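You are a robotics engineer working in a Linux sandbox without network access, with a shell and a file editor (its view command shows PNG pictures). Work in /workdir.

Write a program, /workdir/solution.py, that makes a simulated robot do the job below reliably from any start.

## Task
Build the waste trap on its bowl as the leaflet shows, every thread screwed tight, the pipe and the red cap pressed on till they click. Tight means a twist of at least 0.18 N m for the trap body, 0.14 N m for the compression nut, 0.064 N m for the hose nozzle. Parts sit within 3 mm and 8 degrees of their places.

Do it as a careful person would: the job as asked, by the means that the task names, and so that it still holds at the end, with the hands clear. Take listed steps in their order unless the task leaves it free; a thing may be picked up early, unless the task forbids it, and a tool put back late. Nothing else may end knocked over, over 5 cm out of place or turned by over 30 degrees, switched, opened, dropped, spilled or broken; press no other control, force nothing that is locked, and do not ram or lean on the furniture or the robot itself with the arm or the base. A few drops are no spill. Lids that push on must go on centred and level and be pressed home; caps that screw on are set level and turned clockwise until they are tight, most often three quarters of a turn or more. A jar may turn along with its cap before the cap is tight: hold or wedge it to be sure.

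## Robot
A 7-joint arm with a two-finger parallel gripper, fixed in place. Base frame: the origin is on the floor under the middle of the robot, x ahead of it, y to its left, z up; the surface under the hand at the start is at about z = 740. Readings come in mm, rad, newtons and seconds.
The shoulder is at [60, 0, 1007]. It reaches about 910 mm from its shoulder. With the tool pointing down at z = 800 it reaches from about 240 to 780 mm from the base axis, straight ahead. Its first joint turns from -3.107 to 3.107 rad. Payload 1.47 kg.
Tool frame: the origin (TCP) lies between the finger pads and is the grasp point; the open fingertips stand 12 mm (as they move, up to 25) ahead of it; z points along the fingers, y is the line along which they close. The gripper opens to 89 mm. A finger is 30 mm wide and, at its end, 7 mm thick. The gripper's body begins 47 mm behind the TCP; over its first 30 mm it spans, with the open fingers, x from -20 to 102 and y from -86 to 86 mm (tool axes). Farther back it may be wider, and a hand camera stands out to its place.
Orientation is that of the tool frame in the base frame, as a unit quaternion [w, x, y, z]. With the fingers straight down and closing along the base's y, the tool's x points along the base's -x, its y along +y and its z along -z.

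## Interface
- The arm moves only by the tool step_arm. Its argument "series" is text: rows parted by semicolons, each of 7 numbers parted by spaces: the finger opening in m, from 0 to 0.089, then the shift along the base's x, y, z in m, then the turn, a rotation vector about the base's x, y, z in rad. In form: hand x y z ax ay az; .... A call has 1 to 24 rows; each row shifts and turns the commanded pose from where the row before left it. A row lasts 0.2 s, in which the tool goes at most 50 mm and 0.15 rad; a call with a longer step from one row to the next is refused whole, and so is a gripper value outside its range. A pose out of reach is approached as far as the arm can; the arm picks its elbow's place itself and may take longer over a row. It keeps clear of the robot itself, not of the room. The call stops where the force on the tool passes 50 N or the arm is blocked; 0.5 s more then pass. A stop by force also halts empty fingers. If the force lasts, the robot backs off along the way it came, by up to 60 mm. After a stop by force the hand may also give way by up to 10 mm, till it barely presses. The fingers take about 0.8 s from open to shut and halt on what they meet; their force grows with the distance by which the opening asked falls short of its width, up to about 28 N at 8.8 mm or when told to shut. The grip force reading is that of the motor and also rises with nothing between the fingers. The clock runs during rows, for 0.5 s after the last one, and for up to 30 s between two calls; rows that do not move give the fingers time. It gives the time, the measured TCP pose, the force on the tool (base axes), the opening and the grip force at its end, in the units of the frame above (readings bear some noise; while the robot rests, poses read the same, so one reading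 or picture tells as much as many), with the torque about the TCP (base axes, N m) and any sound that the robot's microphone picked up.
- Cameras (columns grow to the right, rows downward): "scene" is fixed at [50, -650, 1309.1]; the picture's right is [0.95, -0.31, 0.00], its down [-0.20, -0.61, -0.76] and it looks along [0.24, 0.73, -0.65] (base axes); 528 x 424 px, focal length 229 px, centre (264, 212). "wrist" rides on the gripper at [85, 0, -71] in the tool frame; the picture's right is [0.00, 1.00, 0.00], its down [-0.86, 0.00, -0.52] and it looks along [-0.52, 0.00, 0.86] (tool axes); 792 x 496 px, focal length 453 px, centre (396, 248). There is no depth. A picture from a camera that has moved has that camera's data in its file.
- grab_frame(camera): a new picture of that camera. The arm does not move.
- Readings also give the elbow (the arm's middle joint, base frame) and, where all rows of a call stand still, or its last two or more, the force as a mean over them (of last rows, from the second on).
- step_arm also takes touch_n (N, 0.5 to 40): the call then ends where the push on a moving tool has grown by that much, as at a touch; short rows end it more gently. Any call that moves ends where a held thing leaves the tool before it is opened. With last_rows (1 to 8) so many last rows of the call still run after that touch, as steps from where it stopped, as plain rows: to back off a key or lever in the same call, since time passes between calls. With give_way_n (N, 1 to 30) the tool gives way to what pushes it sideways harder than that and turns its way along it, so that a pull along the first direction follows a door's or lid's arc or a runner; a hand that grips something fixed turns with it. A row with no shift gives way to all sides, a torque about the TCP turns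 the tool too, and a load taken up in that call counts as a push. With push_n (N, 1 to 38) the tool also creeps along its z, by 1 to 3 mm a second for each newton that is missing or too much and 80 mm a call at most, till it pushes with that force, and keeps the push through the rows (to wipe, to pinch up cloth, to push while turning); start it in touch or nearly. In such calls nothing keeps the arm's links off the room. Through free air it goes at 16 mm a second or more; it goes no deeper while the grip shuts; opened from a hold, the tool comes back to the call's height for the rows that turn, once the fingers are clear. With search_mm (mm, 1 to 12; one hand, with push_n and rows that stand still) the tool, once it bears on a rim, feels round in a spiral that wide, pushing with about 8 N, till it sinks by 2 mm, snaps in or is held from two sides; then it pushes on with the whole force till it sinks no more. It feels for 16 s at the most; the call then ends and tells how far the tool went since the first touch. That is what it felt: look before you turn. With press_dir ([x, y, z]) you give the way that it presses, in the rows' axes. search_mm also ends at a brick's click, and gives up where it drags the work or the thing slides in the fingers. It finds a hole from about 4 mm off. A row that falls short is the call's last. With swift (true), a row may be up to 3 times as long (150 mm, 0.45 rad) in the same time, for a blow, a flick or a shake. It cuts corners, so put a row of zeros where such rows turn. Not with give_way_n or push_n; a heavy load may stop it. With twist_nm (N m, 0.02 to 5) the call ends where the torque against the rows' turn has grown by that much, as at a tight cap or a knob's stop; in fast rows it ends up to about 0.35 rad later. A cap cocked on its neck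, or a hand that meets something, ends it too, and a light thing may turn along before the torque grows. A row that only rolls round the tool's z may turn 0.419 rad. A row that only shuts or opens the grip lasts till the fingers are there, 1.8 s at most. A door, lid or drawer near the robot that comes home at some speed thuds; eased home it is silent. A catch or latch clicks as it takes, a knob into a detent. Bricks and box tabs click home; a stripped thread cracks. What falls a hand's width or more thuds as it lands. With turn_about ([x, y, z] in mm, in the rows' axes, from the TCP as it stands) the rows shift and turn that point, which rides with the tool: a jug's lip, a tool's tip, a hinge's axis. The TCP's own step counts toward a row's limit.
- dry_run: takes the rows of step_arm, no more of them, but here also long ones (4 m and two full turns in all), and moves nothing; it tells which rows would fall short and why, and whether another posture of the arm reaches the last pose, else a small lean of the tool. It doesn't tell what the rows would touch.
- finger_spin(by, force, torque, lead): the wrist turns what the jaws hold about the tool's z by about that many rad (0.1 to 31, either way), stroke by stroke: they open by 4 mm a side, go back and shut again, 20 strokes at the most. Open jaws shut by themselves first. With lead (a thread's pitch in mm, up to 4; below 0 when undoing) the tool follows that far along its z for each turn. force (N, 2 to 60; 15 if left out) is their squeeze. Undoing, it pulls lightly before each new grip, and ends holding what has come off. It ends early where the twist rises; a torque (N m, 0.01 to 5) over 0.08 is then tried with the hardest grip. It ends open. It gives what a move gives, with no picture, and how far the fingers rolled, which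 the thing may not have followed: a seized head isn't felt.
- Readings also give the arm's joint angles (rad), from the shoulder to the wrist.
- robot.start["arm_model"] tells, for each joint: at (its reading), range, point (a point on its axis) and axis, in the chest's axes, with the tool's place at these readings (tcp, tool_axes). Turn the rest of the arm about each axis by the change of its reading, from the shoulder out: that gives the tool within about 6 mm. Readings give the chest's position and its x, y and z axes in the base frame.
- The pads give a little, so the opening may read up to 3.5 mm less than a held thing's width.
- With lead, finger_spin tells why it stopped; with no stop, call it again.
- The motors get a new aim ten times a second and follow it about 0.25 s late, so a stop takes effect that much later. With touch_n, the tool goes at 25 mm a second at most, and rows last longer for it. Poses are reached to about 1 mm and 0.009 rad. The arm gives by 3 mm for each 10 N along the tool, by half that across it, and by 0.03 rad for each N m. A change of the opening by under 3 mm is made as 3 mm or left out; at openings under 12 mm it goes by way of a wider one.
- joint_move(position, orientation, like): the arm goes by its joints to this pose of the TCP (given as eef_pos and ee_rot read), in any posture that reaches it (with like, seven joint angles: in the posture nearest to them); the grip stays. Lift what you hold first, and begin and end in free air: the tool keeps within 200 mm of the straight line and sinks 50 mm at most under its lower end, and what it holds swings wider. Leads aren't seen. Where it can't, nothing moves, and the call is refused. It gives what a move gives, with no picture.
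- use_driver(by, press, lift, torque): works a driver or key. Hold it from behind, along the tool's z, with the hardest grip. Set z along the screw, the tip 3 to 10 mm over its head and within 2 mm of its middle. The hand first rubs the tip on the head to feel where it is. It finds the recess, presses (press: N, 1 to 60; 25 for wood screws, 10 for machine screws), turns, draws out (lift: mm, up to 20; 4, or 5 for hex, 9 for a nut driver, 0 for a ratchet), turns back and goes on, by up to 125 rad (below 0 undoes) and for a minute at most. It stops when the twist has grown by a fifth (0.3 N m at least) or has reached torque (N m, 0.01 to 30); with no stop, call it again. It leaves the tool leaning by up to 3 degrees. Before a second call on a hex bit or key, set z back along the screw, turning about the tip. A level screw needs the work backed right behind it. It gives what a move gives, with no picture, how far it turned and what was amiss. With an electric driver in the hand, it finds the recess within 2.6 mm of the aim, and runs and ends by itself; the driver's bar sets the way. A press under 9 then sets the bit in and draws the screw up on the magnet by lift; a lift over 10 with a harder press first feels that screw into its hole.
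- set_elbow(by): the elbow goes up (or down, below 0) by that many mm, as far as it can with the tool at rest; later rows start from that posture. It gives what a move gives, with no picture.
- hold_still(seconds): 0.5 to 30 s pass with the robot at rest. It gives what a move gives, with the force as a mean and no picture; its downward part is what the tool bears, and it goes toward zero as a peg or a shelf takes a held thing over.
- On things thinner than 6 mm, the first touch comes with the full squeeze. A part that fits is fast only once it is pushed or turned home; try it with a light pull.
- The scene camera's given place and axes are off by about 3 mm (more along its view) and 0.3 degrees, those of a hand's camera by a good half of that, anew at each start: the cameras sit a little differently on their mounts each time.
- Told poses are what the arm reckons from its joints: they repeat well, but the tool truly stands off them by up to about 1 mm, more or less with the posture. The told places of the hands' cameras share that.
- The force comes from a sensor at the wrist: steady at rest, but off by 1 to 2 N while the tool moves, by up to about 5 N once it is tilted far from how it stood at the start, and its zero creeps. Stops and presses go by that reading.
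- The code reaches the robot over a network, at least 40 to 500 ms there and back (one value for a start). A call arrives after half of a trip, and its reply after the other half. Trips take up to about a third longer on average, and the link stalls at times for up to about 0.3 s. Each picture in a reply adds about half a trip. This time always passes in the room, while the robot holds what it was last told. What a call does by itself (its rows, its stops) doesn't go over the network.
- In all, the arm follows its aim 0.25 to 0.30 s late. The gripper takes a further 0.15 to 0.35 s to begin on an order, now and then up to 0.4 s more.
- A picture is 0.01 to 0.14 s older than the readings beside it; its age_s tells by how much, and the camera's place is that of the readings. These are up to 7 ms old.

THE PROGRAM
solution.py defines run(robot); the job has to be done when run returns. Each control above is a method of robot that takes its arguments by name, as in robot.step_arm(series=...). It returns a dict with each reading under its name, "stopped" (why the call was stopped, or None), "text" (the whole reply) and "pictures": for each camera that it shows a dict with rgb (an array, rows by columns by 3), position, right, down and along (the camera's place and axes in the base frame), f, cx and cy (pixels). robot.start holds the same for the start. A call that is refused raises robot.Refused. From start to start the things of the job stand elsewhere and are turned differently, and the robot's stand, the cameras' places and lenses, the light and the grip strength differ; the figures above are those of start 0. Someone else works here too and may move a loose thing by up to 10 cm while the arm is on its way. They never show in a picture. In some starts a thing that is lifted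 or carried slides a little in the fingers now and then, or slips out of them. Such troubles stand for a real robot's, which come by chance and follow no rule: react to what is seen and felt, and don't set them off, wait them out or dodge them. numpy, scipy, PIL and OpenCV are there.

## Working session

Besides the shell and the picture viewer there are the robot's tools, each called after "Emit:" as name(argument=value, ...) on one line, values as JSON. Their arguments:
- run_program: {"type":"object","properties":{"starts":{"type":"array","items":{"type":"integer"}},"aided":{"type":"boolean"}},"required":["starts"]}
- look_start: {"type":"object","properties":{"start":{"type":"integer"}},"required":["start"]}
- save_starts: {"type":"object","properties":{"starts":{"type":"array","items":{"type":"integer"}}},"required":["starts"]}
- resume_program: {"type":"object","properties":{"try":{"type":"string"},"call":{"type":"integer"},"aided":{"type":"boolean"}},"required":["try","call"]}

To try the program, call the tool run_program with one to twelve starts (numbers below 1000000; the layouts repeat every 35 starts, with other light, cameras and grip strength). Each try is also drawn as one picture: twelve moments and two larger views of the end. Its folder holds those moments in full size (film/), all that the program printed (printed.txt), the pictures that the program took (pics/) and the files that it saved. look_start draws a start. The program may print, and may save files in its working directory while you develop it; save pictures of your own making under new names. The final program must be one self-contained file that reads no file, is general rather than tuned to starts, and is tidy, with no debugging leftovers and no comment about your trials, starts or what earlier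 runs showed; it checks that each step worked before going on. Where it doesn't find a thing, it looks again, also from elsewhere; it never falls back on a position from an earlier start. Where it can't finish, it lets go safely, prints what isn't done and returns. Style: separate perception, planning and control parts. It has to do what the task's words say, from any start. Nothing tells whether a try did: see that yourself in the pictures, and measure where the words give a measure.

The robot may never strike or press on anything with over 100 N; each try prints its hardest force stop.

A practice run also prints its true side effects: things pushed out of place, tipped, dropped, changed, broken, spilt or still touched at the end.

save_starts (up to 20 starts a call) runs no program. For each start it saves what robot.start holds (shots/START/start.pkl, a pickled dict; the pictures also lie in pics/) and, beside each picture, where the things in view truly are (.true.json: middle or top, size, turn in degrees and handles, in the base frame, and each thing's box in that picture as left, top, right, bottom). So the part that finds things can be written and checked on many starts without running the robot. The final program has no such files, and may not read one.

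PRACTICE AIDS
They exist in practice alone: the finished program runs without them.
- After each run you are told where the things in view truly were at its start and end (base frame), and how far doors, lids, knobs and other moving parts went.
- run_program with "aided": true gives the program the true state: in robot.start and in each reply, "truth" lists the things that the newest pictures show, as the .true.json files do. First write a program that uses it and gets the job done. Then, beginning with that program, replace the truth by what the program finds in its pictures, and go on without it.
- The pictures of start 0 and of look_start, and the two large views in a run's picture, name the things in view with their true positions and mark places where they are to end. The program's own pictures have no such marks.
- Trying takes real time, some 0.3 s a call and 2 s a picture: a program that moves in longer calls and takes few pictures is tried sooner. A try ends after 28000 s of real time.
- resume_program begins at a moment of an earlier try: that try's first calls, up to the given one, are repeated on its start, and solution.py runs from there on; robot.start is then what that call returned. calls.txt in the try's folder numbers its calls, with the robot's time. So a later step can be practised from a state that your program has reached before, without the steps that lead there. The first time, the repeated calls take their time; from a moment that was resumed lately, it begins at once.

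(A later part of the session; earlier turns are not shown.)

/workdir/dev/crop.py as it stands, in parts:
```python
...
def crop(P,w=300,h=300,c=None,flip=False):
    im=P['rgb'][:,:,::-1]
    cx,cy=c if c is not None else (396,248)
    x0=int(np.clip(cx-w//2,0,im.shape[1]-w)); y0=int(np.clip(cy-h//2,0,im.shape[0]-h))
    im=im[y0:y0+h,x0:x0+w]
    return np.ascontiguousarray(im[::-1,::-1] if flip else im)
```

View /workdir/out/m.png

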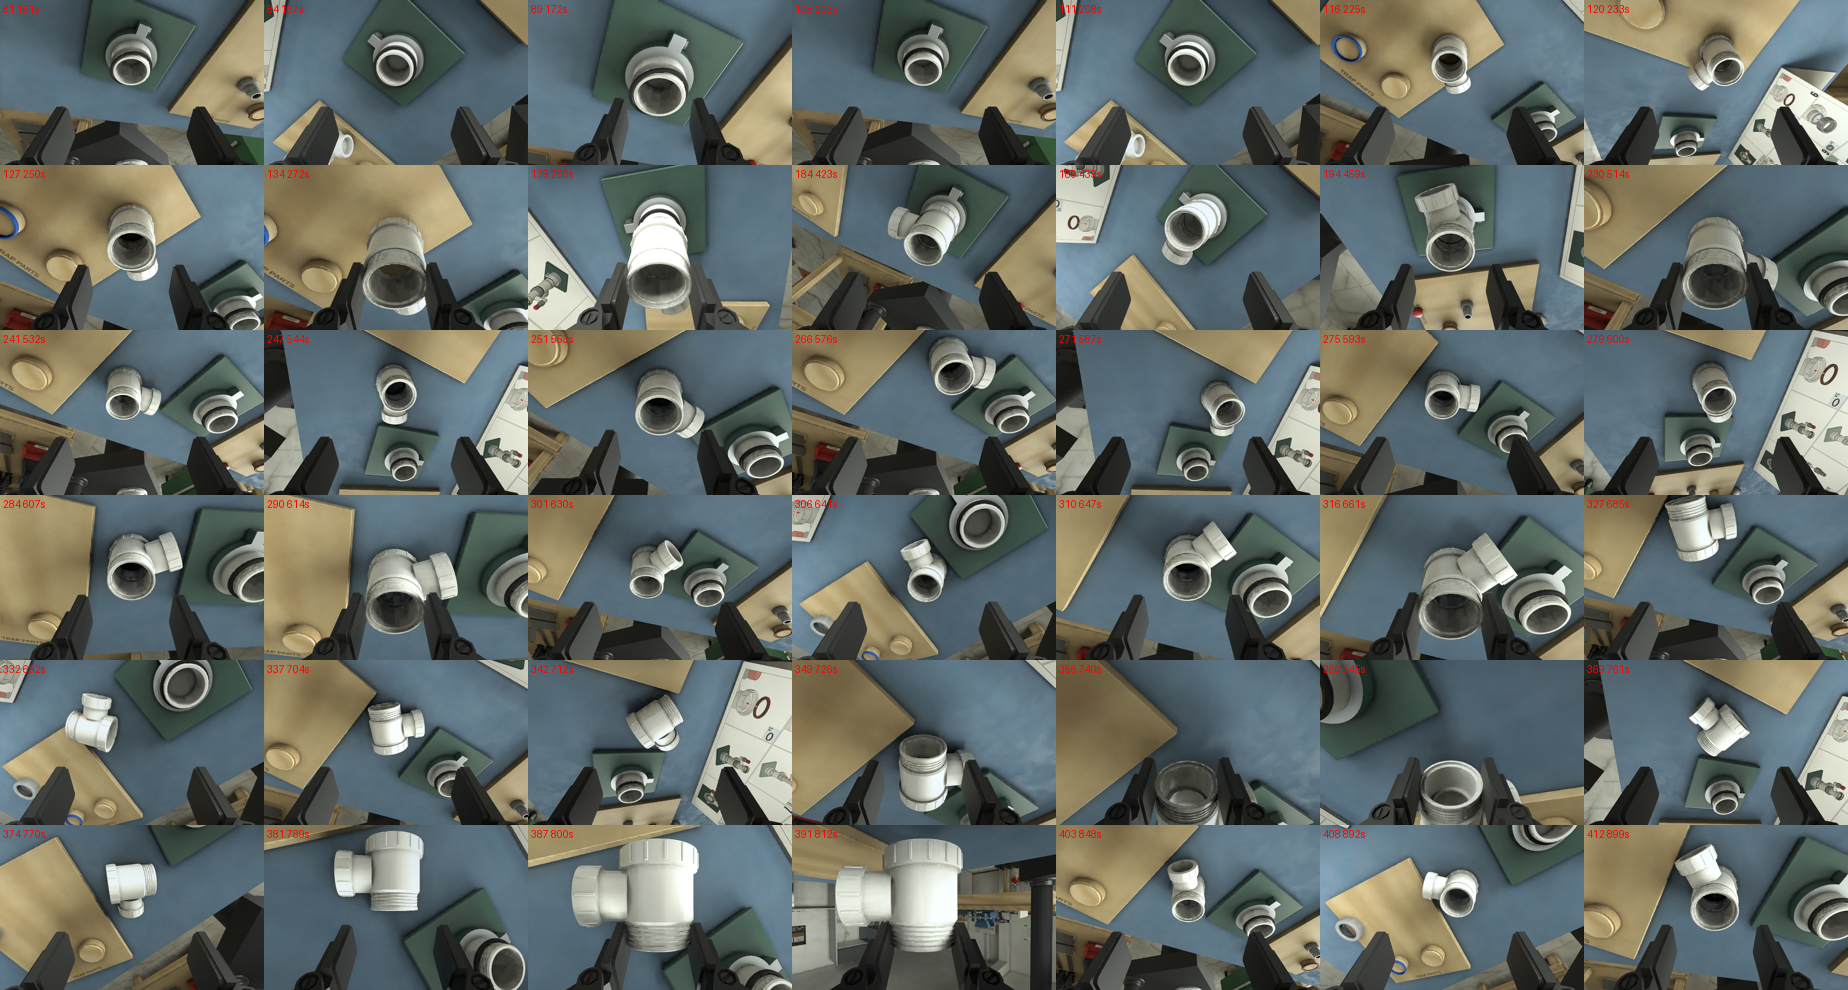

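Emit:
run_program(starts=[367,368,369,370,371,372,373,374,375,376,377,378])

```text
start 367: the program ran to its end; ended at 1130 s after 540 calls; force stops 0; side effects: none; picture: runs/090_start367/film.png
truly, at the start (base frame, mm): trap bowl stand middle [505.0, 113.0, 770.0], turned -96.0 degrees; sealing ring middle [433.0, 343.0, 768.0], turned -77.0 degrees; compression washer middle [412.0, 440.0, 769.0], turned -77.0 degrees; flat washer middle [435.0, -255.0, 768.0], turned -88.0 degrees; trap body middle [561.0, 390.0, 787.0], turned 95.0 degrees; compression nut middle [339.0, 428.0, 760.0], turned -76.0 degrees; inlet pipe middle [568.0, -199.0, 797.0], turned -88.0 degrees; hose nozzle middle [535.0, -302.0, 769.0], turned -67.0 degrees; blanking cap middle [375.0, -266.0, 758.0], turned 169.0 degrees; inlet parts board middle [504.0, -193.0, 759.0], turned -88.0 degrees
truly, at the end (base frame, mm): trap bowl stand middle [504.0, 113.0, 770.0], turned -107.0 degrees; flat washer middle [504.0, 112.0, 912.0], turned -37.0 degrees; trap body middle [517.0, 109.0, 825.0], turned -106.0 degrees; compression nut middle [504.0, 113.0, 857.0], turned -117.0 degrees; inlet pipe middle [512.0, 136.0, 875.0], turned -108.0 degrees; hose nozzle middle [525.0, 175.0, 908.0], turned 53.0 degrees; blanking cap middle [525.0, 175.0, 921.0], turned -145.0 degrees; trap leaflet middle [773.0, 159.0, 873.0], turned -91.0 degrees; trap parts board middle [490.0, 407.0, 754.0], turned -78.0 degrees; inlet parts board middle [504.0, -193.0, 759.0], turned -88.0 degrees
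hose nozzle: it is no longer where it was
The trap is built.

start 368: the program ran to its end; ended at 1214 s after 580 calls; force stops 0; side effects: none; picture: runs/090_start368/film.png
truly, at the start (base frame, mm): trap bowl stand middle [358.0, 313.0, 770.0], turned 43.0 degrees; sealing ring middle [134.0, 472.0, 768.0], turned -37.0 degrees; compression washer middle [53.0, 532.0, 769.0], turned -37.0 degrees; flat washer middle [581.0, 46.0, 768.0], turned -29.0 degrees; trap body middle [237.0, 575.0, 787.0], turned 37.0 degrees; compression nut middle [82.0, 416.0, 759.0], turned 58.0 degrees; inlet pipe middle [714.0, 141.0, 764.0], turned -43.0 degrees; hose nozzle middle [665.0, -31.0, 753.0], turned -109.0 degrees; blanking cap middle [543.0, 156.0, 758.0], turned 154.0 degrees; inlet parts board middle [563.0, 137.0, 759.0], turned -29.0 degrees
truly, at the end (base frame, mm): trap bowl stand middle [358.0, 312.0, 770.0], turned 43.0 degrees; flat washer middle [358.0, 313.0, 912.0], turned 24.0 degrees; trap body middle [349.0, 322.0, 825.0], turned 44.0 degrees; compression nut middle [358.0, 312.0, 858.0], turned -4.0 degrees; inlet pipe middle [340.0, 295.0, 875.0], turned 45.0 degrees; hose nozzle middle [311.0, 266.0, 908.0], turned -46.0 degrees; blanking cap middle [311.0, 266.0, 921.0], turned 150.0 degrees; trap leaflet middle [562.0, 534.0, 873.0], turned -45.0 degrees; inlet parts board middle [563.0, 137.0, 759.0], turned -29.0 degrees; trap parts board middle [135.0, 558.0, 754.0], turned -37.0 degrees
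truly, parts that move: worktop joint sample thumb wheel turns from 0 (shut) to 1080 (open) degrees: 0 at the start, 0 to 0 on the way, 0 at the end
compression washer: it has left the fingers
The trap is built.

start 369: the program ran to its end; ended at 1392 s after 670 calls; force stops 0; side effects: none; picture: runs/090_start369/film.png
truly, at the start (base frame, mm): trap bowl stand middle [496.0, 142.0, 770.0], turned 64.0 degrees; sealing ring middle [540.0, 353.0, 768.0], turned -82.0 degrees; compression washer middle [526.0, 452.0, 769.0], turned -82.0 degrees; flat washer middle [536.0, -217.0, 768.0], turned -71.0 degrees; trap body middle [687.0, 522.0, 787.0], turned -55.0 degrees; compression nut middle [447.0, 451.0, 758.0], turned -122.0 degrees; inlet pipe middle [622.0, -135.0, 774.0], turned -141.0 degrees; hose nozzle middle [584.0, -310.0, 753.0], turned 10.0 degrees; blanking cap middle [570.0, -102.0, 759.0], turned 144.0 degrees; inlet parts board middle [582.0, -137.0, 759.0], turned -71.0 degrees
truly, at the end (base frame, mm): trap bowl stand middle [495.0, 141.0, 770.0], turned 62.0 degrees; flat washer middle [495.0, 141.0, 912.0], turned 113.0 degrees; trap body middle [483.0, 146.0, 825.0], turned 64.0 degrees; compression nut middle [495.0, 141.0, 858.0], turned -136.0 degrees; inlet pipe middle [483.0, 119.0, 875.0], turned 61.0 degrees; hose nozzle middle [463.0, 83.0, 908.0], turned -159.0 degrees; blanking cap middle [463.0, 83.0, 921.0], turned 175.0 degrees; inlet parts board middle [582.0, -137.0, 759.0], turned -71.0 degrees; trap parts board middle [601.0, 410.0, 754.0], turned -82.0 degrees; trap leaflet middle [877.0, 130.0, 873.0], turned -91.0 degrees
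sealing ring: it has left the fingers
sealing ring: the fingers missed it
trap body: it has shifted in the fingers
red cap: the fingers missed it
flat washer: it has left the fingers
The trap is built.

start 370: the program ran to its end; ended at 1015 s after 507 calls; force stops 0; side effects: none; picture: runs/090_start370/film.png
truly, at the start (base frame, mm): trap bowl stand middle [364.0, 359.0, 770.0], turned -133.0 degrees; sealing ring middle [173.0, 447.0, 768.0], turned -43.0 degrees; compression washer middle [100.0, 515.0, 769.0], turned -43.0 degrees; flat washer middle [596.0, 90.0, 768.0], turned -44.0 degrees; trap body middle [280.0, 492.0, 787.0], turned 1.0 degrees; compression nut middle [216.0, 688.0, 761.0], turned -173.0 degrees; inlet pipe middle [633.0, 187.0, 784.0], turned -19.0 degrees; hose nozzle middle [683.0, 27.0, 752.0], turned -144.0 degrees; blanking cap middle [533.0, 152.0, 758.0], turned 73.0 degrees; trap parts board middle [184.0, 532.0, 754.0], turned -43.0 degrees
truly, at the end (base frame, mm): trap bowl stand middle [364.0, 359.0, 770.0], turned -133.0 degrees; flat washer middle [364.0, 360.0, 912.0], turned -3.0 degrees; trap body middle [374.0, 351.0, 825.0], turned -131.0 degrees; compression nut middle [364.0, 359.0, 858.0], turned 103.0 degrees; inlet pipe middle [381.0, 377.0, 875.0], turned -133.0 degrees; hose nozzle middle [409.0, 408.0, 908.0], turned 74.0 degrees; blanking cap middle [409.0, 408.0, 921.0], turned 30.0 degrees; trap parts board middle [184.0, 532.0, 754.0], turned -43.0 degrees; trap leaflet middle [649.0, 504.0, 873.0], turned -44.0 degrees; inlet parts board middle [602.0, 182.0, 759.0], turned -44.0 degrees
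The trap is built.

start 371: the program ran to its end; ended at 1109 s after 555 calls; force stops 0; side effects: none; picture: runs/090_start371/film.png
truly, at the start (base frame, mm): trap bowl stand middle [319.0, 313.0, 770.0], turned -105.0 degrees; sealing ring middle [110.0, 447.0, 768.0], turned -48.0 degrees; compression washer middle [43.0, 521.0, 769.0], turned -48.0 degrees; flat washer middle [573.0, 47.0, 768.0], turned -39.0 degrees; trap body middle [290.0, 522.0, 787.0], turned -127.0 degrees; compression nut middle [90.0, 643.0, 761.0], turned 131.0 degrees; inlet pipe middle [586.0, 154.0, 771.0], turned -111.0 degrees; hose nozzle middle [518.0, 91.0, 769.0], turned -39.0 degrees; blanking cap middle [422.0, 192.0, 746.0], turned 111.0 degrees; trap leaflet middle [484.0, 565.0, 873.0], turned -46.0 degrees; inlet parts board middle [570.0, 139.0, 759.0], turned -39.0 degrees
truly, at the end (base frame, mm): trap bowl stand middle [319.0, 313.0, 770.0], turned -107.0 degrees; flat washer middle [319.0, 314.0, 912.0], turned 11.0 degrees; trap body middle [331.0, 310.0, 825.0], turned -106.0 degrees; compression nut middle [319.0, 313.0, 858.0], turned 51.0 degrees; inlet pipe middle [326.0, 337.0, 875.0], turned -106.0 degrees; hose nozzle middle [337.0, 377.0, 908.0], turned 19.0 degrees; blanking cap middle [337.0, 377.0, 921.0], turned -120.0 degrees; trap leaflet middle [484.0, 565.0, 873.0], turned -46.0 degrees; inlet parts board middle [570.0, 139.0, 759.0], turned -39.0 degrees; trap parts board middle [129.0, 531.0, 754.0], turned -48.0 degrees
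The trap is built.

start 372: the program ran to its end; ended at 1169 s after 603 calls; force stops 0; side effects: none; picture: runs/090_start372/film.png
truly, at the start (base frame, mm): trap bowl stand middle [354.0, 321.0, 770.0], turned -86.0 degrees; sealing ring middle [139.0, 478.0, 768.0], turned -33.0 degrees; compression washer middle [55.0, 533.0, 769.0], turned -33.0 degrees; flat washer middle [533.0, 9.0, 768.0], turned -50.0 degrees; trap body middle [261.0, 568.0, 787.0], turned -103.0 degrees; compression nut middle [166.0, 694.0, 761.0], turned -81.0 degrees; inlet pipe middle [557.0, 189.0, 771.0], turned 53.0 degrees; hose nozzle middle [585.0, 42.0, 769.0], turned -28.0 degrees; blanking cap middle [456.0, 216.0, 746.0], turned -50.0 degrees; trap parts board middle [135.0, 564.0, 754.0], turned -33.0 degrees
truly, at the end (base frame, mm): trap bowl stand middle [354.0, 321.0, 770.0], turned -91.0 degrees; flat washer middle [354.0, 320.0, 912.0], turned 0.0 degrees; trap body middle [367.0, 320.0, 825.0], turned -91.0 degrees; compression nut middle [354.0, 321.0, 858.0], turned -118.0 degrees; inlet pipe middle [354.0, 345.0, 875.0], turned -90.0 degrees; hose nozzle middle [354.0, 387.0, 908.0], turned 50.0 degrees; blanking cap middle [354.0, 387.0, 921.0], turned -8.0 degrees; trap leaflet middle [599.0, 439.0, 873.0], turned -49.0 degrees; inlet parts board middle [548.0, 99.0, 759.0], turned -50.0 degrees; trap parts board middle [135.0, 564.0, 754.0], turned -33.0 degrees
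inlet pipe: the fingers missed it
red cap: it is no longer where it was
The trap is built.

start 373: the program ran to its end; ended at 1338 s after 608 calls; force stops 0; side effects: none; picture: runs/090_start373/film.png
truly, at the start (base frame, mm): trap bowl stand middle [398.0, 427.0, 770.0], turned -158.0 degrees; flat washer middle [600.0, 164.0, 768.0], turned -56.0 degrees; trap body middle [295.0, 694.0, 787.0], turned 81.0 degrees; compression nut middle [230.0, 810.0, 761.0], turned 139.0 degrees; inlet pipe middle [668.0, 226.0, 784.0], turned 8.0 degrees; hose nozzle middle [561.0, 222.0, 769.0], turned -56.0 degrees; blanking cap middle [618.0, 442.0, 746.0], turned -36.0 degrees; inlet parts board middle [625.0, 253.0, 759.0], turned -56.0 degrees
truly, at the end (base frame, mm): trap bowl stand middle [397.0, 426.0, 770.0], turned -164.0 degrees; flat washer middle [397.0, 426.0, 912.0], turned -30.0 degrees; trap body middle [401.0, 414.0, 825.0], turned -164.0 degrees; compression nut middle [397.0, 426.0, 858.0], turned 56.0 degrees; inlet pipe middle [421.0, 433.0, 875.0], turned -164.0 degrees; hose nozzle middle [461.0, 444.0, 908.0], turned -43.0 degrees; blanking cap middle [461.0, 444.0, 921.0], turned 86.0 degrees; inlet parts board middle [625.0, 253.0, 759.0], turned -56.0 degrees; trap leaflet middle [594.0, 712.0, 873.0], turned -46.0 degrees; trap parts board middle [186.0, 693.0, 754.0], turned -60.0 degrees
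truly, parts that move: brown mailer front wall turns from 90 (shut) to 0 (open) degrees: 0 at the start, 0 to 0 on the way, 0 at the end
The trap is built.

start 374: the program ran to its end; ended at 1338 s after 604 calls; force stops 0; side effects: none; picture: runs/090_start374/film.png
truly, at the start (base frame, mm): trap bowl stand middle [319.0, 400.0, 770.0], turned 81.0 degrees; sealing ring middle [160.0, 588.0, 768.0], turned -42.0 degrees; compression washer middle [86.0, 655.0, 769.0], turned -42.0 degrees; flat washer middle [555.0, 177.0, 768.0], turned -42.0 degrees; trap body middle [281.0, 648.0, 787.0], turned 99.0 degrees; compression nut middle [6.0, 622.0, 758.0], turned 173.0 degrees; inlet pipe middle [649.0, 247.0, 771.0], turned -23.0 degrees; hose nozzle middle [590.0, 322.0, 769.0], turned 48.0 degrees; blanking cap middle [554.0, 349.0, 758.0], turned 65.0 degrees; trap parts board middle [170.0, 674.0, 754.0], turned -42.0 degrees
truly, at the end (base frame, mm): trap bowl stand middle [319.0, 400.0, 770.0], turned 75.0 degrees; flat washer middle [319.0, 400.0, 912.0], turned -6.0 degrees; trap body middle [306.0, 403.0, 825.0], turned 73.0 degrees; compression nut middle [319.0, 400.0, 858.0], turned 144.0 degrees; inlet pipe middle [313.0, 375.0, 875.0], turned 77.0 degrees; hose nozzle middle [304.0, 335.0, 908.0], turned 125.0 degrees; blanking cap middle [304.0, 335.0, 921.0], turned 24.0 degrees; inlet parts board middle [556.0, 269.0, 759.0], turned -42.0 degrees; trap parts board middle [170.0, 674.0, 754.0], turned -42.0 degrees; trap leaflet middle [561.0, 671.0, 873.0], turned -48.0 degrees
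trap body: it does not face as it should
The trap is built.

start 375: the program ran to its end; ended at 1189 s after 524 calls; force stops 0; side effects: none; picture: runs/090_start375/film.png
truly, at the start (base frame, mm): trap bowl stand middle [444.0, 351.0, 770.0], turned -146.0 degrees; sealing ring middle [199.0, 530.0, 768.0], turned -31.0 degrees; compression washer middle [113.0, 581.0, 769.0], turned -31.0 degrees; flat washer middle [613.0, 83.0, 768.0], turned -55.0 degrees; trap body middle [124.0, 675.0, 787.0], turned 59.0 degrees; compression nut middle [206.0, 733.0, 761.0], turned 106.0 degrees; inlet pipe middle [681.0, 80.0, 767.0], turned 162.0 degrees; hose nozzle middle [685.0, 226.0, 769.0], turned 29.0 degrees; blanking cap middle [536.0, 229.0, 758.0], turned 113.0 degrees; trap parts board middle [192.0, 616.0, 754.0], turned -31.0 degrees
truly, at the end (base frame, mm): trap bowl stand middle [443.0, 351.0, 770.0], turned -157.0 degrees; flat washer middle [443.0, 351.0, 912.0], turned -22.0 degrees; trap body middle [448.0, 339.0, 825.0], turned -156.0 degrees; compression nut middle [443.0, 351.0, 858.0], turned 58.0 degrees; inlet pipe middle [465.0, 361.0, 875.0], turned -156.0 degrees; hose nozzle middle [503.0, 378.0, 908.0], turned 89.0 degrees; blanking cap middle [503.0, 378.0, 921.0], turned 62.0 degrees; trap leaflet middle [679.0, 536.0, 873.0], turned -40.0 degrees; inlet parts board middle [634.0, 173.0, 759.0], turned -54.0 degrees
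The trap is built.

start 376: the program ran to its end; ended at 1382 s after 652 calls; force stops 0; side effects: none; picture: runs/090_start376/film.png
truly, at the start (base frame, mm): trap bowl stand middle [285.0, 472.0, 770.0], turned -67.0 degrees; sealing ring middle [131.0, 596.0, 768.0], turned -35.0 degrees; compression washer middle [48.0, 652.0, 769.0], turned -35.0 degrees; flat washer middle [529.0, 217.0, 768.0], turned -42.0 degrees; trap body middle [204.0, 666.0, 787.0], turned -127.0 degrees; compression nut middle [236.0, 787.0, 759.0], turned -27.0 degrees; inlet pipe middle [433.0, 265.0, 771.0], turned 89.0 degrees; hose nozzle middle [639.0, 233.0, 757.0], turned -6.0 degrees; blanking cap middle [360.0, 256.0, 746.0], turned 175.0 degrees; trap parts board middle [129.0, 682.0, 754.0], turned -35.0 degrees; trap leaflet middle [537.0, 701.0, 873.0], turned -44.0 degrees; inlet parts board middle [532.0, 309.0, 759.0], turned -42.0 degrees
truly, at the end (base frame, mm): trap bowl stand middle [285.0, 472.0, 770.0], turned -67.0 degrees; flat washer middle [285.0, 471.0, 912.0], turned 7.0 degrees; trap body middle [297.0, 477.0, 825.0], turned -65.0 degrees; compression nut middle [285.0, 472.0, 858.0], turned -69.0 degrees; inlet pipe middle [275.0, 494.0, 875.0], turned -66.0 degrees; hose nozzle middle [259.0, 532.0, 908.0], turned 145.0 degrees; blanking cap middle [259.0, 532.0, 921.0], turned 38.0 degrees; trap parts board middle [129.0, 682.0, 754.0], turned -35.0 degrees; trap leaflet middle [537.0, 701.0, 873.0], turned -44.0 degrees; inlet parts board middle [532.0, 309.0, 759.0], turned -42.0 degrees
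red cap: it has shifted in the fingers
The trap is built.

start 377: the program ran to its end; ended at 1281 s after 599 calls; force stops 0; side effects: none; picture: runs/090_start377/film.png
truly, at the start (base frame, mm): trap bowl stand middle [417.0, 386.0, 770.0], turned 115.0 degrees; sealing ring middle [244.0, 525.0, 768.0], turned -34.0 degrees; compression washer middle [161.0, 581.0, 769.0], turned -34.0 degrees; flat washer middle [621.0, 102.0, 768.0], turned -39.0 degrees; trap body middle [372.0, 569.0, 785.0], turned -4.0 degrees; compression nut middle [94.0, 538.0, 760.0], turned 136.0 degrees; inlet pipe middle [737.0, 155.0, 764.0], turned 65.0 degrees; hose nozzle middle [630.0, 227.0, 769.0], turned 35.0 degrees; blanking cap middle [472.0, 269.0, 746.0], turned -88.0 degrees; inlet parts board middle [619.0, 194.0, 759.0], turned -39.0 degrees
truly, at the end (base frame, mm): trap bowl stand middle [416.0, 386.0, 770.0], turned 106.0 degrees; flat washer middle [416.0, 385.0, 912.0], turned -5.0 degrees; trap body middle [403.0, 382.0, 825.0], turned 106.0 degrees; compression nut middle [416.0, 386.0, 858.0], turned 108.0 degrees; inlet pipe middle [422.0, 362.0, 875.0], turned 104.0 degrees; hose nozzle middle [432.0, 322.0, 908.0], turned 110.0 degrees; blanking cap middle [432.0, 322.0, 921.0], turned -12.0 degrees; trap leaflet middle [662.0, 577.0, 873.0], turned -45.0 degrees; inlet parts board middle [619.0, 194.0, 759.0], turned -39.0 degrees; trap parts board middle [242.0, 611.0, 754.0], turned -34.0 degrees
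The trap is built.

start 378: the program ran to its end; ended at 1687 s after 706 calls; force stops 0; side effects: none; picture: runs/090_start378/film.png
truly, at the start (base frame, mm): trap bowl stand middle [430.0, 470.0, 770.0], turned 154.0 degrees; sealing ring middle [246.0, 567.0, 768.0], turned -38.0 degrees; compression washer middle [167.0, 628.0, 769.0], turned -38.0 degrees; flat washer middle [617.0, 133.0, 768.0], turned -42.0 degrees; trap body middle [392.0, 799.0, 767.0], turned -42.0 degrees; compression nut middle [185.0, 512.0, 758.0], turned 28.0 degrees; inlet pipe middle [774.0, 177.0, 763.0], turned 67.0 degrees; hose nozzle middle [653.0, 277.0, 769.0], turned -175.0 degrees; blanking cap middle [594.0, 424.0, 746.0], turned -7.0 degrees; trap parts board middle [250.0, 653.0, 754.0], turned -38.0 degrees
truly, at the end (base frame, mm): trap bowl stand middle [429.0, 469.0, 770.0], turned 141.0 degrees; flat washer middle [429.0, 469.0, 912.0], turned 3.0 degrees; trap body middle [421.0, 459.0, 825.0], turned 141.0 degrees; compression nut middle [429.0, 469.0, 858.0], turned -19.0 degrees; inlet pipe middle [449.0, 454.0, 875.0], turned 142.0 degrees; hose nozzle middle [481.0, 429.0, 908.0], turned -177.0 degrees; blanking cap middle [481.0, 429.0, 921.0], turned 10.0 degrees; trap leaflet middle [648.0, 661.0, 873.0], turned -43.0 degrees; inlet parts board middle [620.0, 225.0, 759.0], turned -42.0 degrees; trap parts board middle [250.0, 653.0, 754.0], turned -38.0 degrees
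inlet pipe: it has left the fingers
The trap is built.
```

```bash
cd /workdir; cmp solution.py dev/cand_089.py && echo same; cat > dev/ends.py <<'E'
from PIL import Image, ImageDraw
import glob,sys
ds=sorted(glob.glob(f'runs/{sys.argv[1]}_start*'))
M=Image.new('RGB',(3*560,4*350))
for i,d in enumerate(ds):
    im=Image.open(d+'/film.png').crop((640,600,1280,1000)).resize((560,350)); ImageDraw.Draw(im).text((5,5),d[-3:],fill='red')
    M.paste(im,(i%3*560,i//3*350))
M.save('out/ends.png')
E
python3 dev/ends.py 090
```

```text
same
```

View /workdir/out/ends.png

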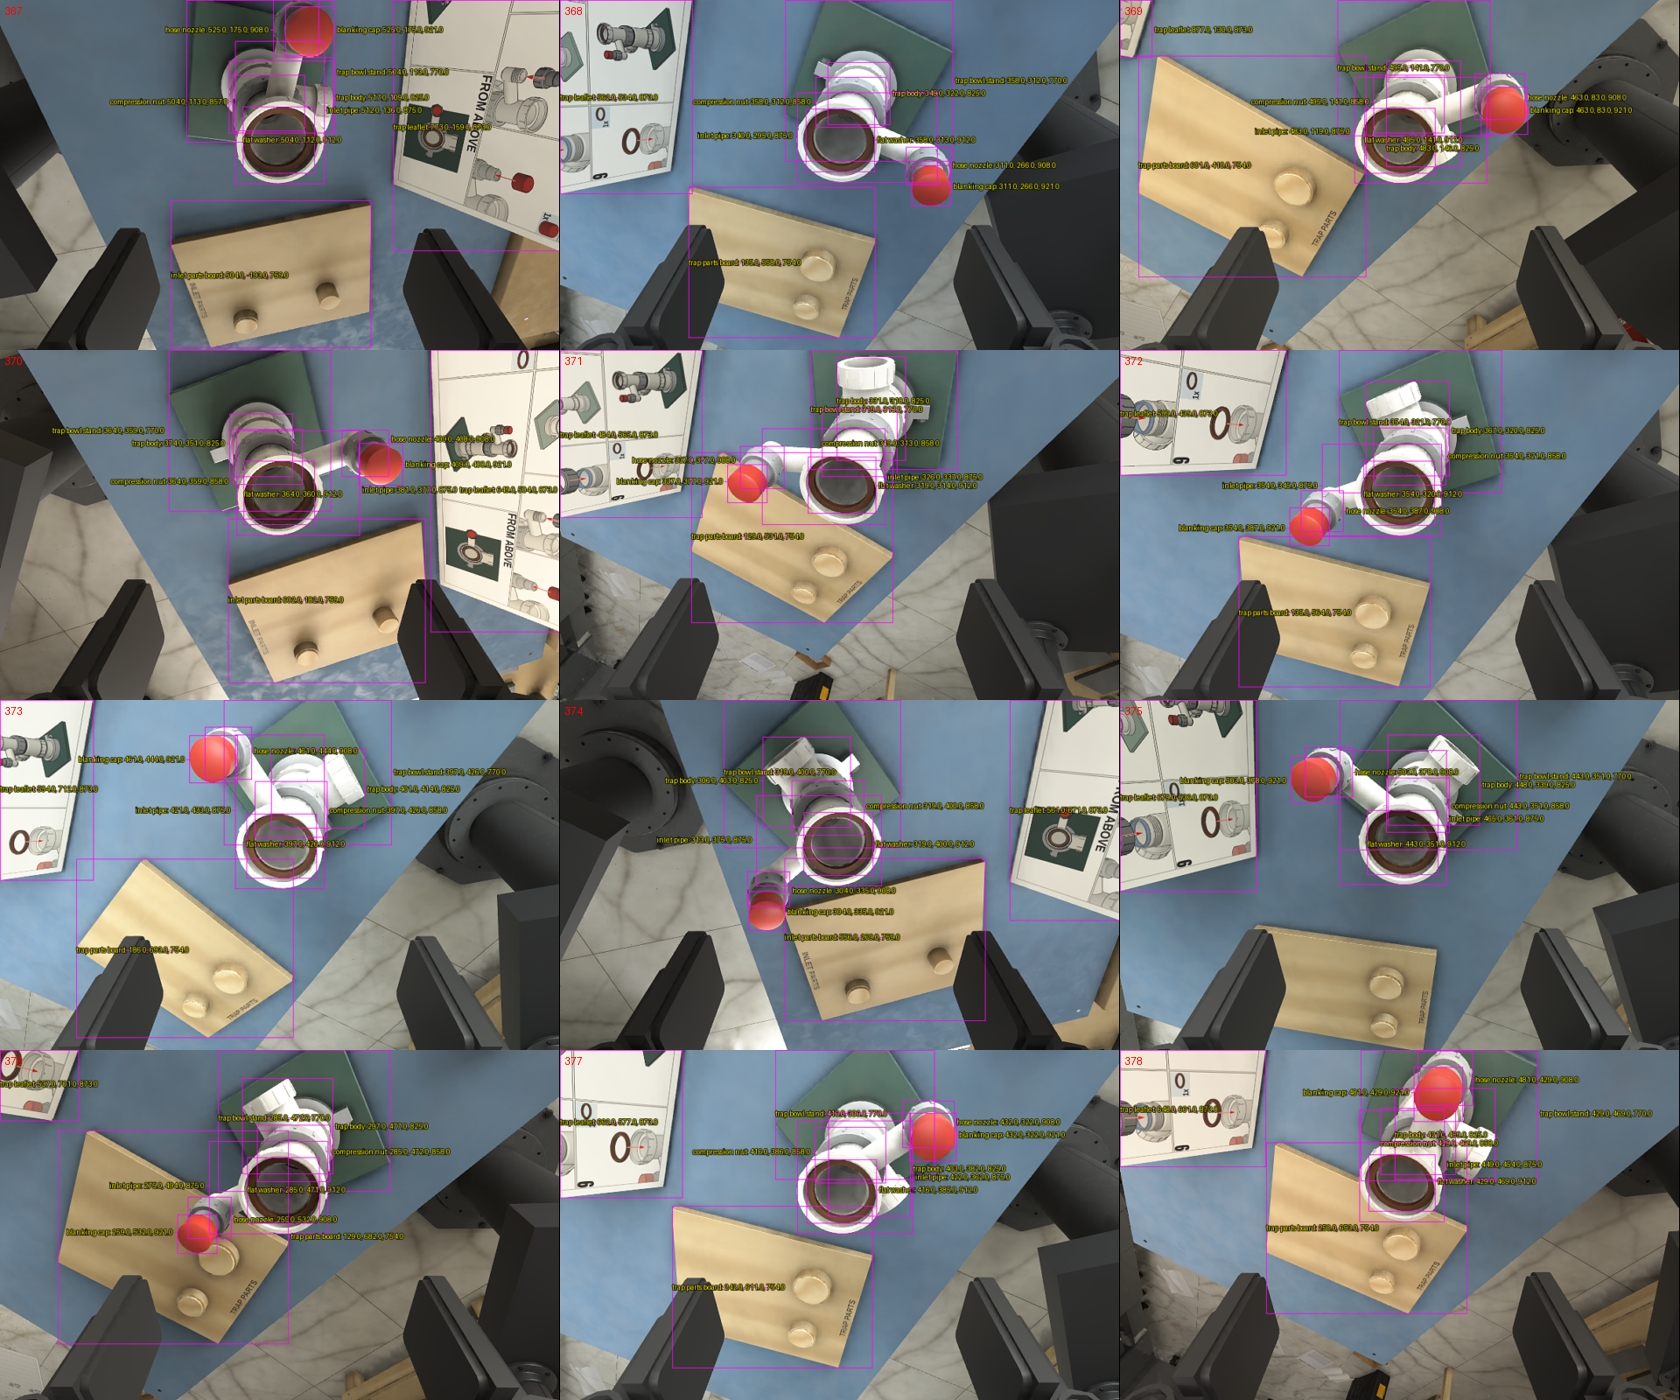

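Emit:
run_program(starts=[379,380,381,382,383,384,385,386,387,388,389])

```text
start 379: the program ran to its end; ended at 1129 s after 541 calls; force stops 0; side effects: none; picture: runs/091_start379/film.png
truly, at the start (base frame, mm): trap bowl stand middle [309.0, 356.0, 770.0], turned -152.0 degrees; sealing ring middle [127.0, 512.0, 768.0], turned -48.0 degrees; compression washer middle [60.0, 586.0, 769.0], turned -48.0 degrees; flat washer middle [539.0, 100.0, 768.0], turned -45.0 degrees; trap body middle [285.0, 479.0, 767.0], turned 154.0 degrees; compression nut middle [100.0, 723.0, 758.0], turned 66.0 degrees; inlet pipe middle [615.0, 182.0, 779.0], turned 177.0 degrees; hose nozzle middle [626.0, 85.0, 757.0], turned -87.0 degrees; blanking cap middle [513.0, 73.0, 758.0], turned -59.0 degrees; trap parts board middle [145.0, 596.0, 754.0], turned -48.0 degrees
truly, at the end (base frame, mm): trap bowl stand middle [308.0, 355.0, 770.0], turned -159.0 degrees; flat washer middle [308.0, 356.0, 912.0], turned 4.0 degrees; trap body middle [313.0, 343.0, 825.0], turned -158.0 degrees; compression nut middle [308.0, 355.0, 858.0], turned -119.0 degrees; inlet pipe middle [331.0, 364.0, 875.0], turned -158.0 degrees; hose nozzle middle [370.0, 380.0, 908.0], turned -10.0 degrees; blanking cap middle [370.0, 380.0, 921.0], turned -53.0 degrees; trap leaflet middle [529.0, 602.0, 873.0], turned -45.0 degrees; trap parts board middle [145.0, 596.0, 754.0], turned -48.0 degrees; inlet parts board middle [546.0, 192.0, 759.0], turned -45.0 degrees
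The trap is built.

start 380: the program ran to its end; ended at 1103 s after 512 calls; force stops 0; side effects: none; picture: runs/091_start380/film.png
truly, at the start (base frame, mm): trap bowl stand middle [328.0, 487.0, 770.0], turned 63.0 degrees; sealing ring middle [111.0, 611.0, 768.0], turned -56.0 degrees; compression washer middle [56.0, 694.0, 769.0], turned -56.0 degrees; flat washer middle [547.0, 169.0, 768.0], turned -41.0 degrees; trap body middle [227.0, 652.0, 787.0], turned 27.0 degrees; compression nut middle [262.0, 780.0, 758.0], turned 43.0 degrees; inlet pipe middle [577.0, 316.0, 771.0], turned 91.0 degrees; hose nozzle middle [636.0, 165.0, 757.0], turned 132.0 degrees; blanking cap middle [485.0, 147.0, 758.0], turned 152.0 degrees; inlet parts board middle [548.0, 262.0, 759.0], turned -41.0 degrees; trap leaflet middle [626.0, 616.0, 873.0], turned -44.0 degrees
truly, at the end (base frame, mm): trap bowl stand middle [328.0, 485.0, 770.0], turned 58.0 degrees; flat washer middle [328.0, 486.0, 912.0], turned 0.0 degrees; trap body middle [317.0, 492.0, 825.0], turned 58.0 degrees; compression nut middle [328.0, 485.0, 858.0], turned 31.0 degrees; inlet pipe middle [315.0, 464.0, 875.0], turned 58.0 degrees; hose nozzle middle [293.0, 429.0, 908.0], turned -120.0 degrees; blanking cap middle [293.0, 429.0, 921.0], turned -100.0 degrees; trap leaflet middle [626.0, 616.0, 873.0], turned -44.0 degrees; inlet parts board middle [548.0, 262.0, 759.0], turned -41.0 degrees; trap parts board middle [142.0, 691.0, 754.0], turned -56.0 degrees
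sealing ring: it has left the fingers
The trap is built.

start 381: the program ran to its end; ended at 1294 s after 610 calls; force stops 0; side effects: none; picture: runs/091_start381/film.png
truly, at the start (base frame, mm): trap bowl stand middle [340.0, 394.0, 770.0], turned -121.0 degrees; sealing ring middle [147.0, 500.0, 768.0], turned -55.0 degrees; compression washer middle [90.0, 582.0, 769.0], turned -55.0 degrees; flat washer middle [535.0, 125.0, 768.0], turned -53.0 degrees; trap body middle [262.0, 546.0, 787.0], turned -31.0 degrees; compression nut middle [116.0, 691.0, 758.0], turned -3.0 degrees; inlet pipe middle [598.0, 222.0, 779.0], turned 93.0 degrees; hose nozzle middle [629.0, 142.0, 769.0], turned 159.0 degrees; blanking cap middle [391.0, 132.0, 746.0], turned -38.0 degrees; inlet parts board middle [555.0, 215.0, 759.0], turned -53.0 degrees
truly, at the end (base frame, mm): trap bowl stand middle [339.0, 394.0, 770.0], turned -128.0 degrees; flat washer middle [339.0, 394.0, 912.0], turned -24.0 degrees; trap body middle [349.0, 386.0, 825.0], turned -128.0 degrees; compression nut middle [339.0, 394.0, 858.0], turned -56.0 degrees; inlet pipe middle [355.0, 413.0, 875.0], turned -129.0 degrees; hose nozzle middle [381.0, 445.0, 908.0], turned -153.0 degrees; blanking cap middle [381.0, 445.0, 921.0], turned 121.0 degrees; trap parts board middle [172.0, 580.0, 754.0], turned -55.0 degrees; trap leaflet middle [576.0, 591.0, 873.0], turned -47.0 degrees; inlet parts board middle [555.0, 215.0, 759.0], turned -53.0 degrees
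The trap is built.

start 382: the program ran to its end; ended at 1273 s after 604 calls; force stops 0; side effects: none; picture: runs/091_start382/film.png
truly, at the start (base frame, mm): trap bowl stand middle [380.0, 395.0, 770.0], turned -64.0 degrees; sealing ring middle [188.0, 478.0, 768.0], turned -26.0 degrees; compression washer middle [98.0, 523.0, 769.0], turned -26.0 degrees; flat washer middle [556.0, 102.0, 768.0], turned -51.0 degrees; trap body middle [388.0, 597.0, 767.0], turned -108.0 degrees; compression nut middle [104.0, 655.0, 761.0], turned -156.0 degrees; inlet pipe middle [689.0, 222.0, 768.0], turned -31.0 degrees; hose nozzle middle [512.0, 156.0, 769.0], turned -51.0 degrees; blanking cap middle [560.0, 300.0, 758.0], turned -82.0 degrees; inlet parts board middle [573.0, 192.0, 759.0], turned -51.0 degrees
truly, at the end (base frame, mm): trap bowl stand middle [379.0, 394.0, 770.0], turned -71.0 degrees; flat washer middle [380.0, 395.0, 912.0], turned -12.0 degrees; trap body middle [392.0, 398.0, 825.0], turned -72.0 degrees; compression nut middle [379.0, 394.0, 858.0], turned 155.0 degrees; inlet pipe middle [371.0, 417.0, 875.0], turned -70.0 degrees; hose nozzle middle [357.0, 456.0, 908.0], turned 26.0 degrees; blanking cap middle [357.0, 456.0, 921.0], turned 46.0 degrees; trap leaflet middle [591.0, 570.0, 873.0], turned -46.0 degrees; trap parts board middle [175.0, 563.0, 754.0], turned -26.0 degrees; inlet parts board middle [573.0, 192.0, 759.0], turned -51.0 degrees
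The trap is built.

start 383: the program ran to its end; ended at 1101 s after 554 calls; force stops 0; side effects: none; picture: runs/091_start383/film.png
truly, at the start (base frame, mm): trap bowl stand middle [548.0, -13.0, 770.0], turned 110.0 degrees; sealing ring middle [548.0, 202.0, 768.0], turned -85.0 degrees; compression washer middle [538.0, 302.0, 769.0], turned -85.0 degrees; flat washer middle [582.0, -418.0, 768.0], turned -68.0 degrees; trap body middle [747.0, 161.0, 787.0], turned -110.0 degrees; compression nut middle [699.0, 391.0, 758.0], turned 169.0 degrees; inlet pipe middle [692.0, -253.0, 771.0], turned 15.0 degrees; hose nozzle middle [555.0, -353.0, 769.0], turned -68.0 degrees; blanking cap middle [507.0, -415.0, 758.0], turned 65.0 degrees; inlet parts board middle [623.0, -336.0, 759.0], turned -68.0 degrees
truly, at the end (base frame, mm): trap bowl stand middle [547.0, -12.0, 770.0], turned 107.0 degrees; flat washer middle [548.0, -12.0, 912.0], turned -35.0 degrees; trap body middle [535.0, -15.0, 825.0], turned 107.0 degrees; compression nut middle [547.0, -12.0, 858.0], turned 83.0 degrees; inlet pipe middle [554.0, -35.0, 875.0], turned 106.0 degrees; hose nozzle middle [565.0, -75.0, 908.0], turned -110.0 degrees; blanking cap middle [565.0, -75.0, 921.0], turned -177.0 degrees; trap parts board middle [613.0, 258.0, 754.0], turned -85.0 degrees; trap leaflet middle [924.0, -28.0, 873.0], turned -91.0 degrees; inlet parts board middle [623.0, -336.0, 759.0], turned -68.0 degrees
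The trap is built.

start 384: the program ran to its end; ended at 1136 s after 527 calls; force stops 0; side effects: none; picture: runs/091_start384/film.png
truly, at the start (base frame, mm): trap bowl stand middle [356.0, 317.0, 770.0], turned -146.0 degrees; sealing ring middle [89.0, 431.0, 768.0], turned -45.0 degrees; compression washer middle [18.0, 502.0, 769.0], turned -45.0 degrees; flat washer middle [588.0, 39.0, 768.0], turned -27.0 degrees; trap body middle [227.0, 542.0, 787.0], turned -88.0 degrees; compression nut middle [93.0, 614.0, 761.0], turned 75.0 degrees; inlet pipe middle [667.0, 103.0, 768.0], turned 5.0 degrees; hose nozzle middle [526.0, 70.0, 769.0], turned -27.0 degrees; blanking cap middle [482.0, 25.0, 758.0], turned 65.0 degrees; trap parts board middle [103.0, 516.0, 754.0], turned -45.0 degrees; trap leaflet middle [561.0, 541.0, 873.0], turned -45.0 degrees; inlet parts board middle [566.0, 128.0, 759.0], turned -27.0 degrees
truly, at the end (base frame, mm): trap bowl stand middle [352.0, 314.0, 770.0], turned -149.0 degrees; flat washer middle [352.0, 314.0, 912.0], turned 20.0 degrees; trap body middle [359.0, 303.0, 825.0], turned -148.0 degrees; compression nut middle [352.0, 314.0, 857.0], turned -13.0 degrees; inlet pipe middle [373.0, 327.0, 875.0], turned -149.0 degrees; hose nozzle middle [408.0, 348.0, 908.0], turned 13.0 degrees; blanking cap middle [408.0, 348.0, 921.0], turned 28.0 degrees; trap leaflet middle [561.0, 541.0, 873.0], turned -45.0 degrees; inlet parts board middle [566.0, 128.0, 759.0], turned -27.0 degrees; trap parts board middle [103.0, 517.0, 754.0], turned -45.0 degrees
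inlet pipe: the trap is out of reach in this grasp
The trap is built.

start 385: the program ran to its end; ended at 1121 s after 581 calls; force stops 0; side effects: none; picture: runs/091_start385/film.png
truly, at the start (base frame, mm): trap bowl stand middle [456.0, 130.0, 770.0], turned -100.0 degrees; sealing ring middle [410.0, 399.0, 768.0], turned -92.0 degrees; compression washer middle [413.0, 499.0, 769.0], turned -92.0 degrees; flat washer middle [368.0, -193.0, 768.0], turned -92.0 degrees; trap body middle [534.0, 259.0, 767.0], turned 110.0 degrees; compression nut middle [612.0, 507.0, 761.0], turned 163.0 degrees; inlet pipe middle [505.0, -147.0, 797.0], turned -92.0 degrees; hose nozzle middle [437.0, -243.0, 769.0], turned -80.0 degrees; blanking cap middle [400.0, -81.0, 758.0], turned -11.0 degrees; trap parts board middle [482.0, 447.0, 754.0], turned -92.0 degrees
truly, at the end (base frame, mm): trap bowl stand middle [454.0, 131.0, 770.0], turned -107.0 degrees; flat washer middle [454.0, 131.0, 912.0], turned -41.0 degrees; trap body middle [467.0, 126.0, 825.0], turned -111.0 degrees; compression nut middle [454.0, 131.0, 858.0], turned 146.0 degrees; inlet pipe middle [462.0, 155.0, 875.0], turned -108.0 degrees; hose nozzle middle [475.0, 194.0, 908.0], turned 11.0 degrees; blanking cap middle [475.0, 194.0, 921.0], turned 106.0 degrees; trap leaflet middle [766.0, 185.0, 873.0], turned -88.0 degrees; inlet parts board middle [441.0, -136.0, 759.0], turned -92.0 degrees; trap parts board middle [482.0, 447.0, 754.0], turned -92.0 degrees
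sealing ring: a move was refused (it found no way there; nothing moved)
red cap: it has left the fingers
The trap is built.

start 386: the program ran to its end; ended at 1201 s after 571 calls; force stops 0; side effects: none; picture: runs/091_start386/film.png
truly, at the start (base frame, mm): trap bowl stand middle [403.0, 407.0, 770.0], turned -148.0 degrees; sealing ring middle [222.0, 529.0, 768.0], turned -51.0 degrees; compression washer middle [160.0, 607.0, 769.0], turned -51.0 degrees; flat washer middle [633.0, 172.0, 768.0], turned -35.0 degrees; trap body middle [277.0, 647.0, 787.0], turned -78.0 degrees; compression nut middle [232.0, 737.0, 761.0], turned -51.0 degrees; inlet pipe middle [732.0, 217.0, 764.0], turned 83.0 degrees; hose nozzle middle [599.0, 234.0, 769.0], turned 163.0 degrees; blanking cap middle [618.0, 332.0, 758.0], turned -55.0 degrees; trap parts board middle [246.0, 612.0, 754.0], turned -51.0 degrees
truly, at the end (base frame, mm): trap bowl stand middle [401.0, 407.0, 770.0], turned -159.0 degrees; flat washer middle [401.0, 407.0, 912.0], turned 3.0 degrees; trap body middle [406.0, 395.0, 825.0], turned -160.0 degrees; compression nut middle [401.0, 407.0, 858.0], turned -102.0 degrees; inlet pipe middle [424.0, 416.0, 875.0], turned -158.0 degrees; hose nozzle middle [463.0, 431.0, 908.0], turned 171.0 degrees; blanking cap middle [463.0, 431.0, 921.0], turned -87.0 degrees; inlet parts board middle [624.0, 264.0, 759.0], turned -35.0 degrees; trap parts board middle [245.0, 612.0, 754.0], turned -51.0 degrees; trap leaflet middle [636.0, 652.0, 873.0], turned -46.0 degrees
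The trap is built.

start 387: the program ran to its end; ended at 1368 s after 687 calls; force stops 0; side effects: none; picture: runs/091_start387/film.png
truly, at the start (base frame, mm): trap bowl stand middle [391.0, 522.0, 770.0], turned 18.0 degrees; sealing ring middle [176.0, 644.0, 768.0], turned -43.0 degrees; compression washer middle [103.0, 712.0, 769.0], turned -43.0 degrees; flat washer middle [580.0, 177.0, 768.0], turned -40.0 degrees; trap body middle [286.0, 671.0, 787.0], turned -177.0 degrees; compression nut middle [203.0, 751.0, 761.0], turned 63.0 degrees; inlet pipe middle [639.0, 263.0, 784.0], turned 126.0 degrees; hose nozzle middle [533.0, 238.0, 769.0], turned 88.0 degrees; blanking cap middle [634.0, 451.0, 746.0], turned 5.0 degrees; inlet parts board middle [580.0, 269.0, 759.0], turned -40.0 degrees; trap leaflet middle [649.0, 660.0, 873.0], turned -47.0 degrees
truly, at the end (base frame, mm): trap bowl stand middle [389.0, 521.0, 770.0], turned 6.0 degrees; flat washer middle [389.0, 521.0, 912.0], turned 1.0 degrees; trap body middle [388.0, 533.0, 825.0], turned 6.0 degrees; compression nut middle [389.0, 521.0, 858.0], turned 57.0 degrees; inlet pipe middle [365.0, 517.0, 875.0], turned 8.0 degrees; hose nozzle middle [324.0, 511.0, 908.0], turned 76.0 degrees; blanking cap middle [324.0, 511.0, 921.0], turned 135.0 degrees; trap leaflet middle [649.0, 660.0, 873.0], turned -47.0 degrees; trap parts board middle [188.0, 729.0, 754.0], turned -43.0 degrees; inlet parts board middle [580.0, 269.0, 759.0], turned -40.0 degrees
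truly, parts that move: worktop joint sample thumb wheel turns from 0 (shut) to 1080 (open) degrees: 0 at the start, 0 to 0 on the way, 0 at the end
The trap is built.

start 388: the program ran to its end; ended at 1542 s after 702 calls; force stops 0; side effects: none; picture: runs/091_start388/film.png
truly, at the start (base frame, mm): trap bowl stand middle [376.0, 473.0, 770.0], turned 138.0 degrees; sealing ring middle [171.0, 602.0, 768.0], turned -53.0 degrees; compression washer middle [110.0, 682.0, 769.0], turned -53.0 degrees; flat washer middle [607.0, 219.0, 768.0], turned -34.0 degrees; trap body middle [310.0, 670.0, 787.0], turned -179.0 degrees; compression nut middle [217.0, 775.0, 761.0], turned -132.0 degrees; inlet pipe middle [585.0, 356.0, 771.0], turned 104.0 degrees; hose nozzle middle [731.0, 211.0, 752.0], turned 61.0 degrees; blanking cap middle [532.0, 188.0, 758.0], turned -20.0 degrees; trap parts board middle [196.0, 685.0, 754.0], turned -53.0 degrees
truly, at the end (base frame, mm): trap bowl stand middle [375.0, 473.0, 770.0], turned 125.0 degrees; sealing ring middle [374.0, 473.0, 788.0], turned -89.0 degrees; flat washer middle [375.0, 473.0, 912.0], turned 0.0 degrees; trap body middle [364.0, 465.0, 825.0], turned 125.0 degrees; compression nut middle [375.0, 473.0, 858.0], turned 147.0 degrees; inlet pipe middle [390.0, 453.0, 875.0], turned 127.0 degrees; hose nozzle middle [415.0, 420.0, 908.0], turned -74.0 degrees; blanking cap middle [415.0, 420.0, 921.0], turned 74.0 degrees; trap parts board middle [196.0, 685.0, 754.0], turned -53.0 degrees; trap leaflet middle [592.0, 710.0, 873.0], turned -43.0 degrees; inlet parts board middle [596.0, 310.0, 759.0], turned -34.0 degrees
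hose nozzle: it does not sit as it should
The trap is built.

start 389: the program ran to its end; ended at 1226 s after 561 calls; force stops 0; side effects: none; picture: runs/091_start389/film.png
truly, at the start (base frame, mm): trap bowl stand middle [270.0, 395.0, 770.0], turned -122.0 degrees; sealing ring middle [94.0, 559.0, 768.0], turned -40.0 degrees; compression washer middle [18.0, 624.0, 769.0], turned -40.0 degrees; flat washer middle [492.0, 164.0, 768.0], turned -44.0 degrees; trap body middle [230.0, 702.0, 787.0], turned -116.0 degrees; compression nut middle [22.0, 746.0, 758.0], turned -62.0 degrees; inlet pipe middle [536.0, 340.0, 771.0], turned 164.0 degrees; hose nozzle middle [570.0, 218.0, 769.0], turned -82.0 degrees; blanking cap middle [338.0, 243.0, 758.0], turned 104.0 degrees; inlet parts board middle [497.0, 256.0, 759.0], turned -44.0 degrees
truly, at the end (base frame, mm): trap bowl stand middle [270.0, 397.0, 770.0], turned -129.0 degrees; flat washer middle [270.0, 396.0, 912.0], turned -2.0 degrees; trap body middle [280.0, 388.0, 825.0], turned -130.0 degrees; compression nut middle [270.0, 397.0, 858.0], turned -173.0 degrees; inlet pipe middle [285.0, 416.0, 875.0], turned -128.0 degrees; hose nozzle middle [311.0, 449.0, 908.0], turned -36.0 degrees; blanking cap middle [311.0, 449.0, 921.0], turned 109.0 degrees; inlet parts board middle [497.0, 256.0, 759.0], turned -44.0 degrees; trap leaflet middle [519.0, 650.0, 873.0], turned -45.0 degrees; trap parts board middle [101.0, 645.0, 754.0], turned -40.0 degrees
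The trap is built.
```

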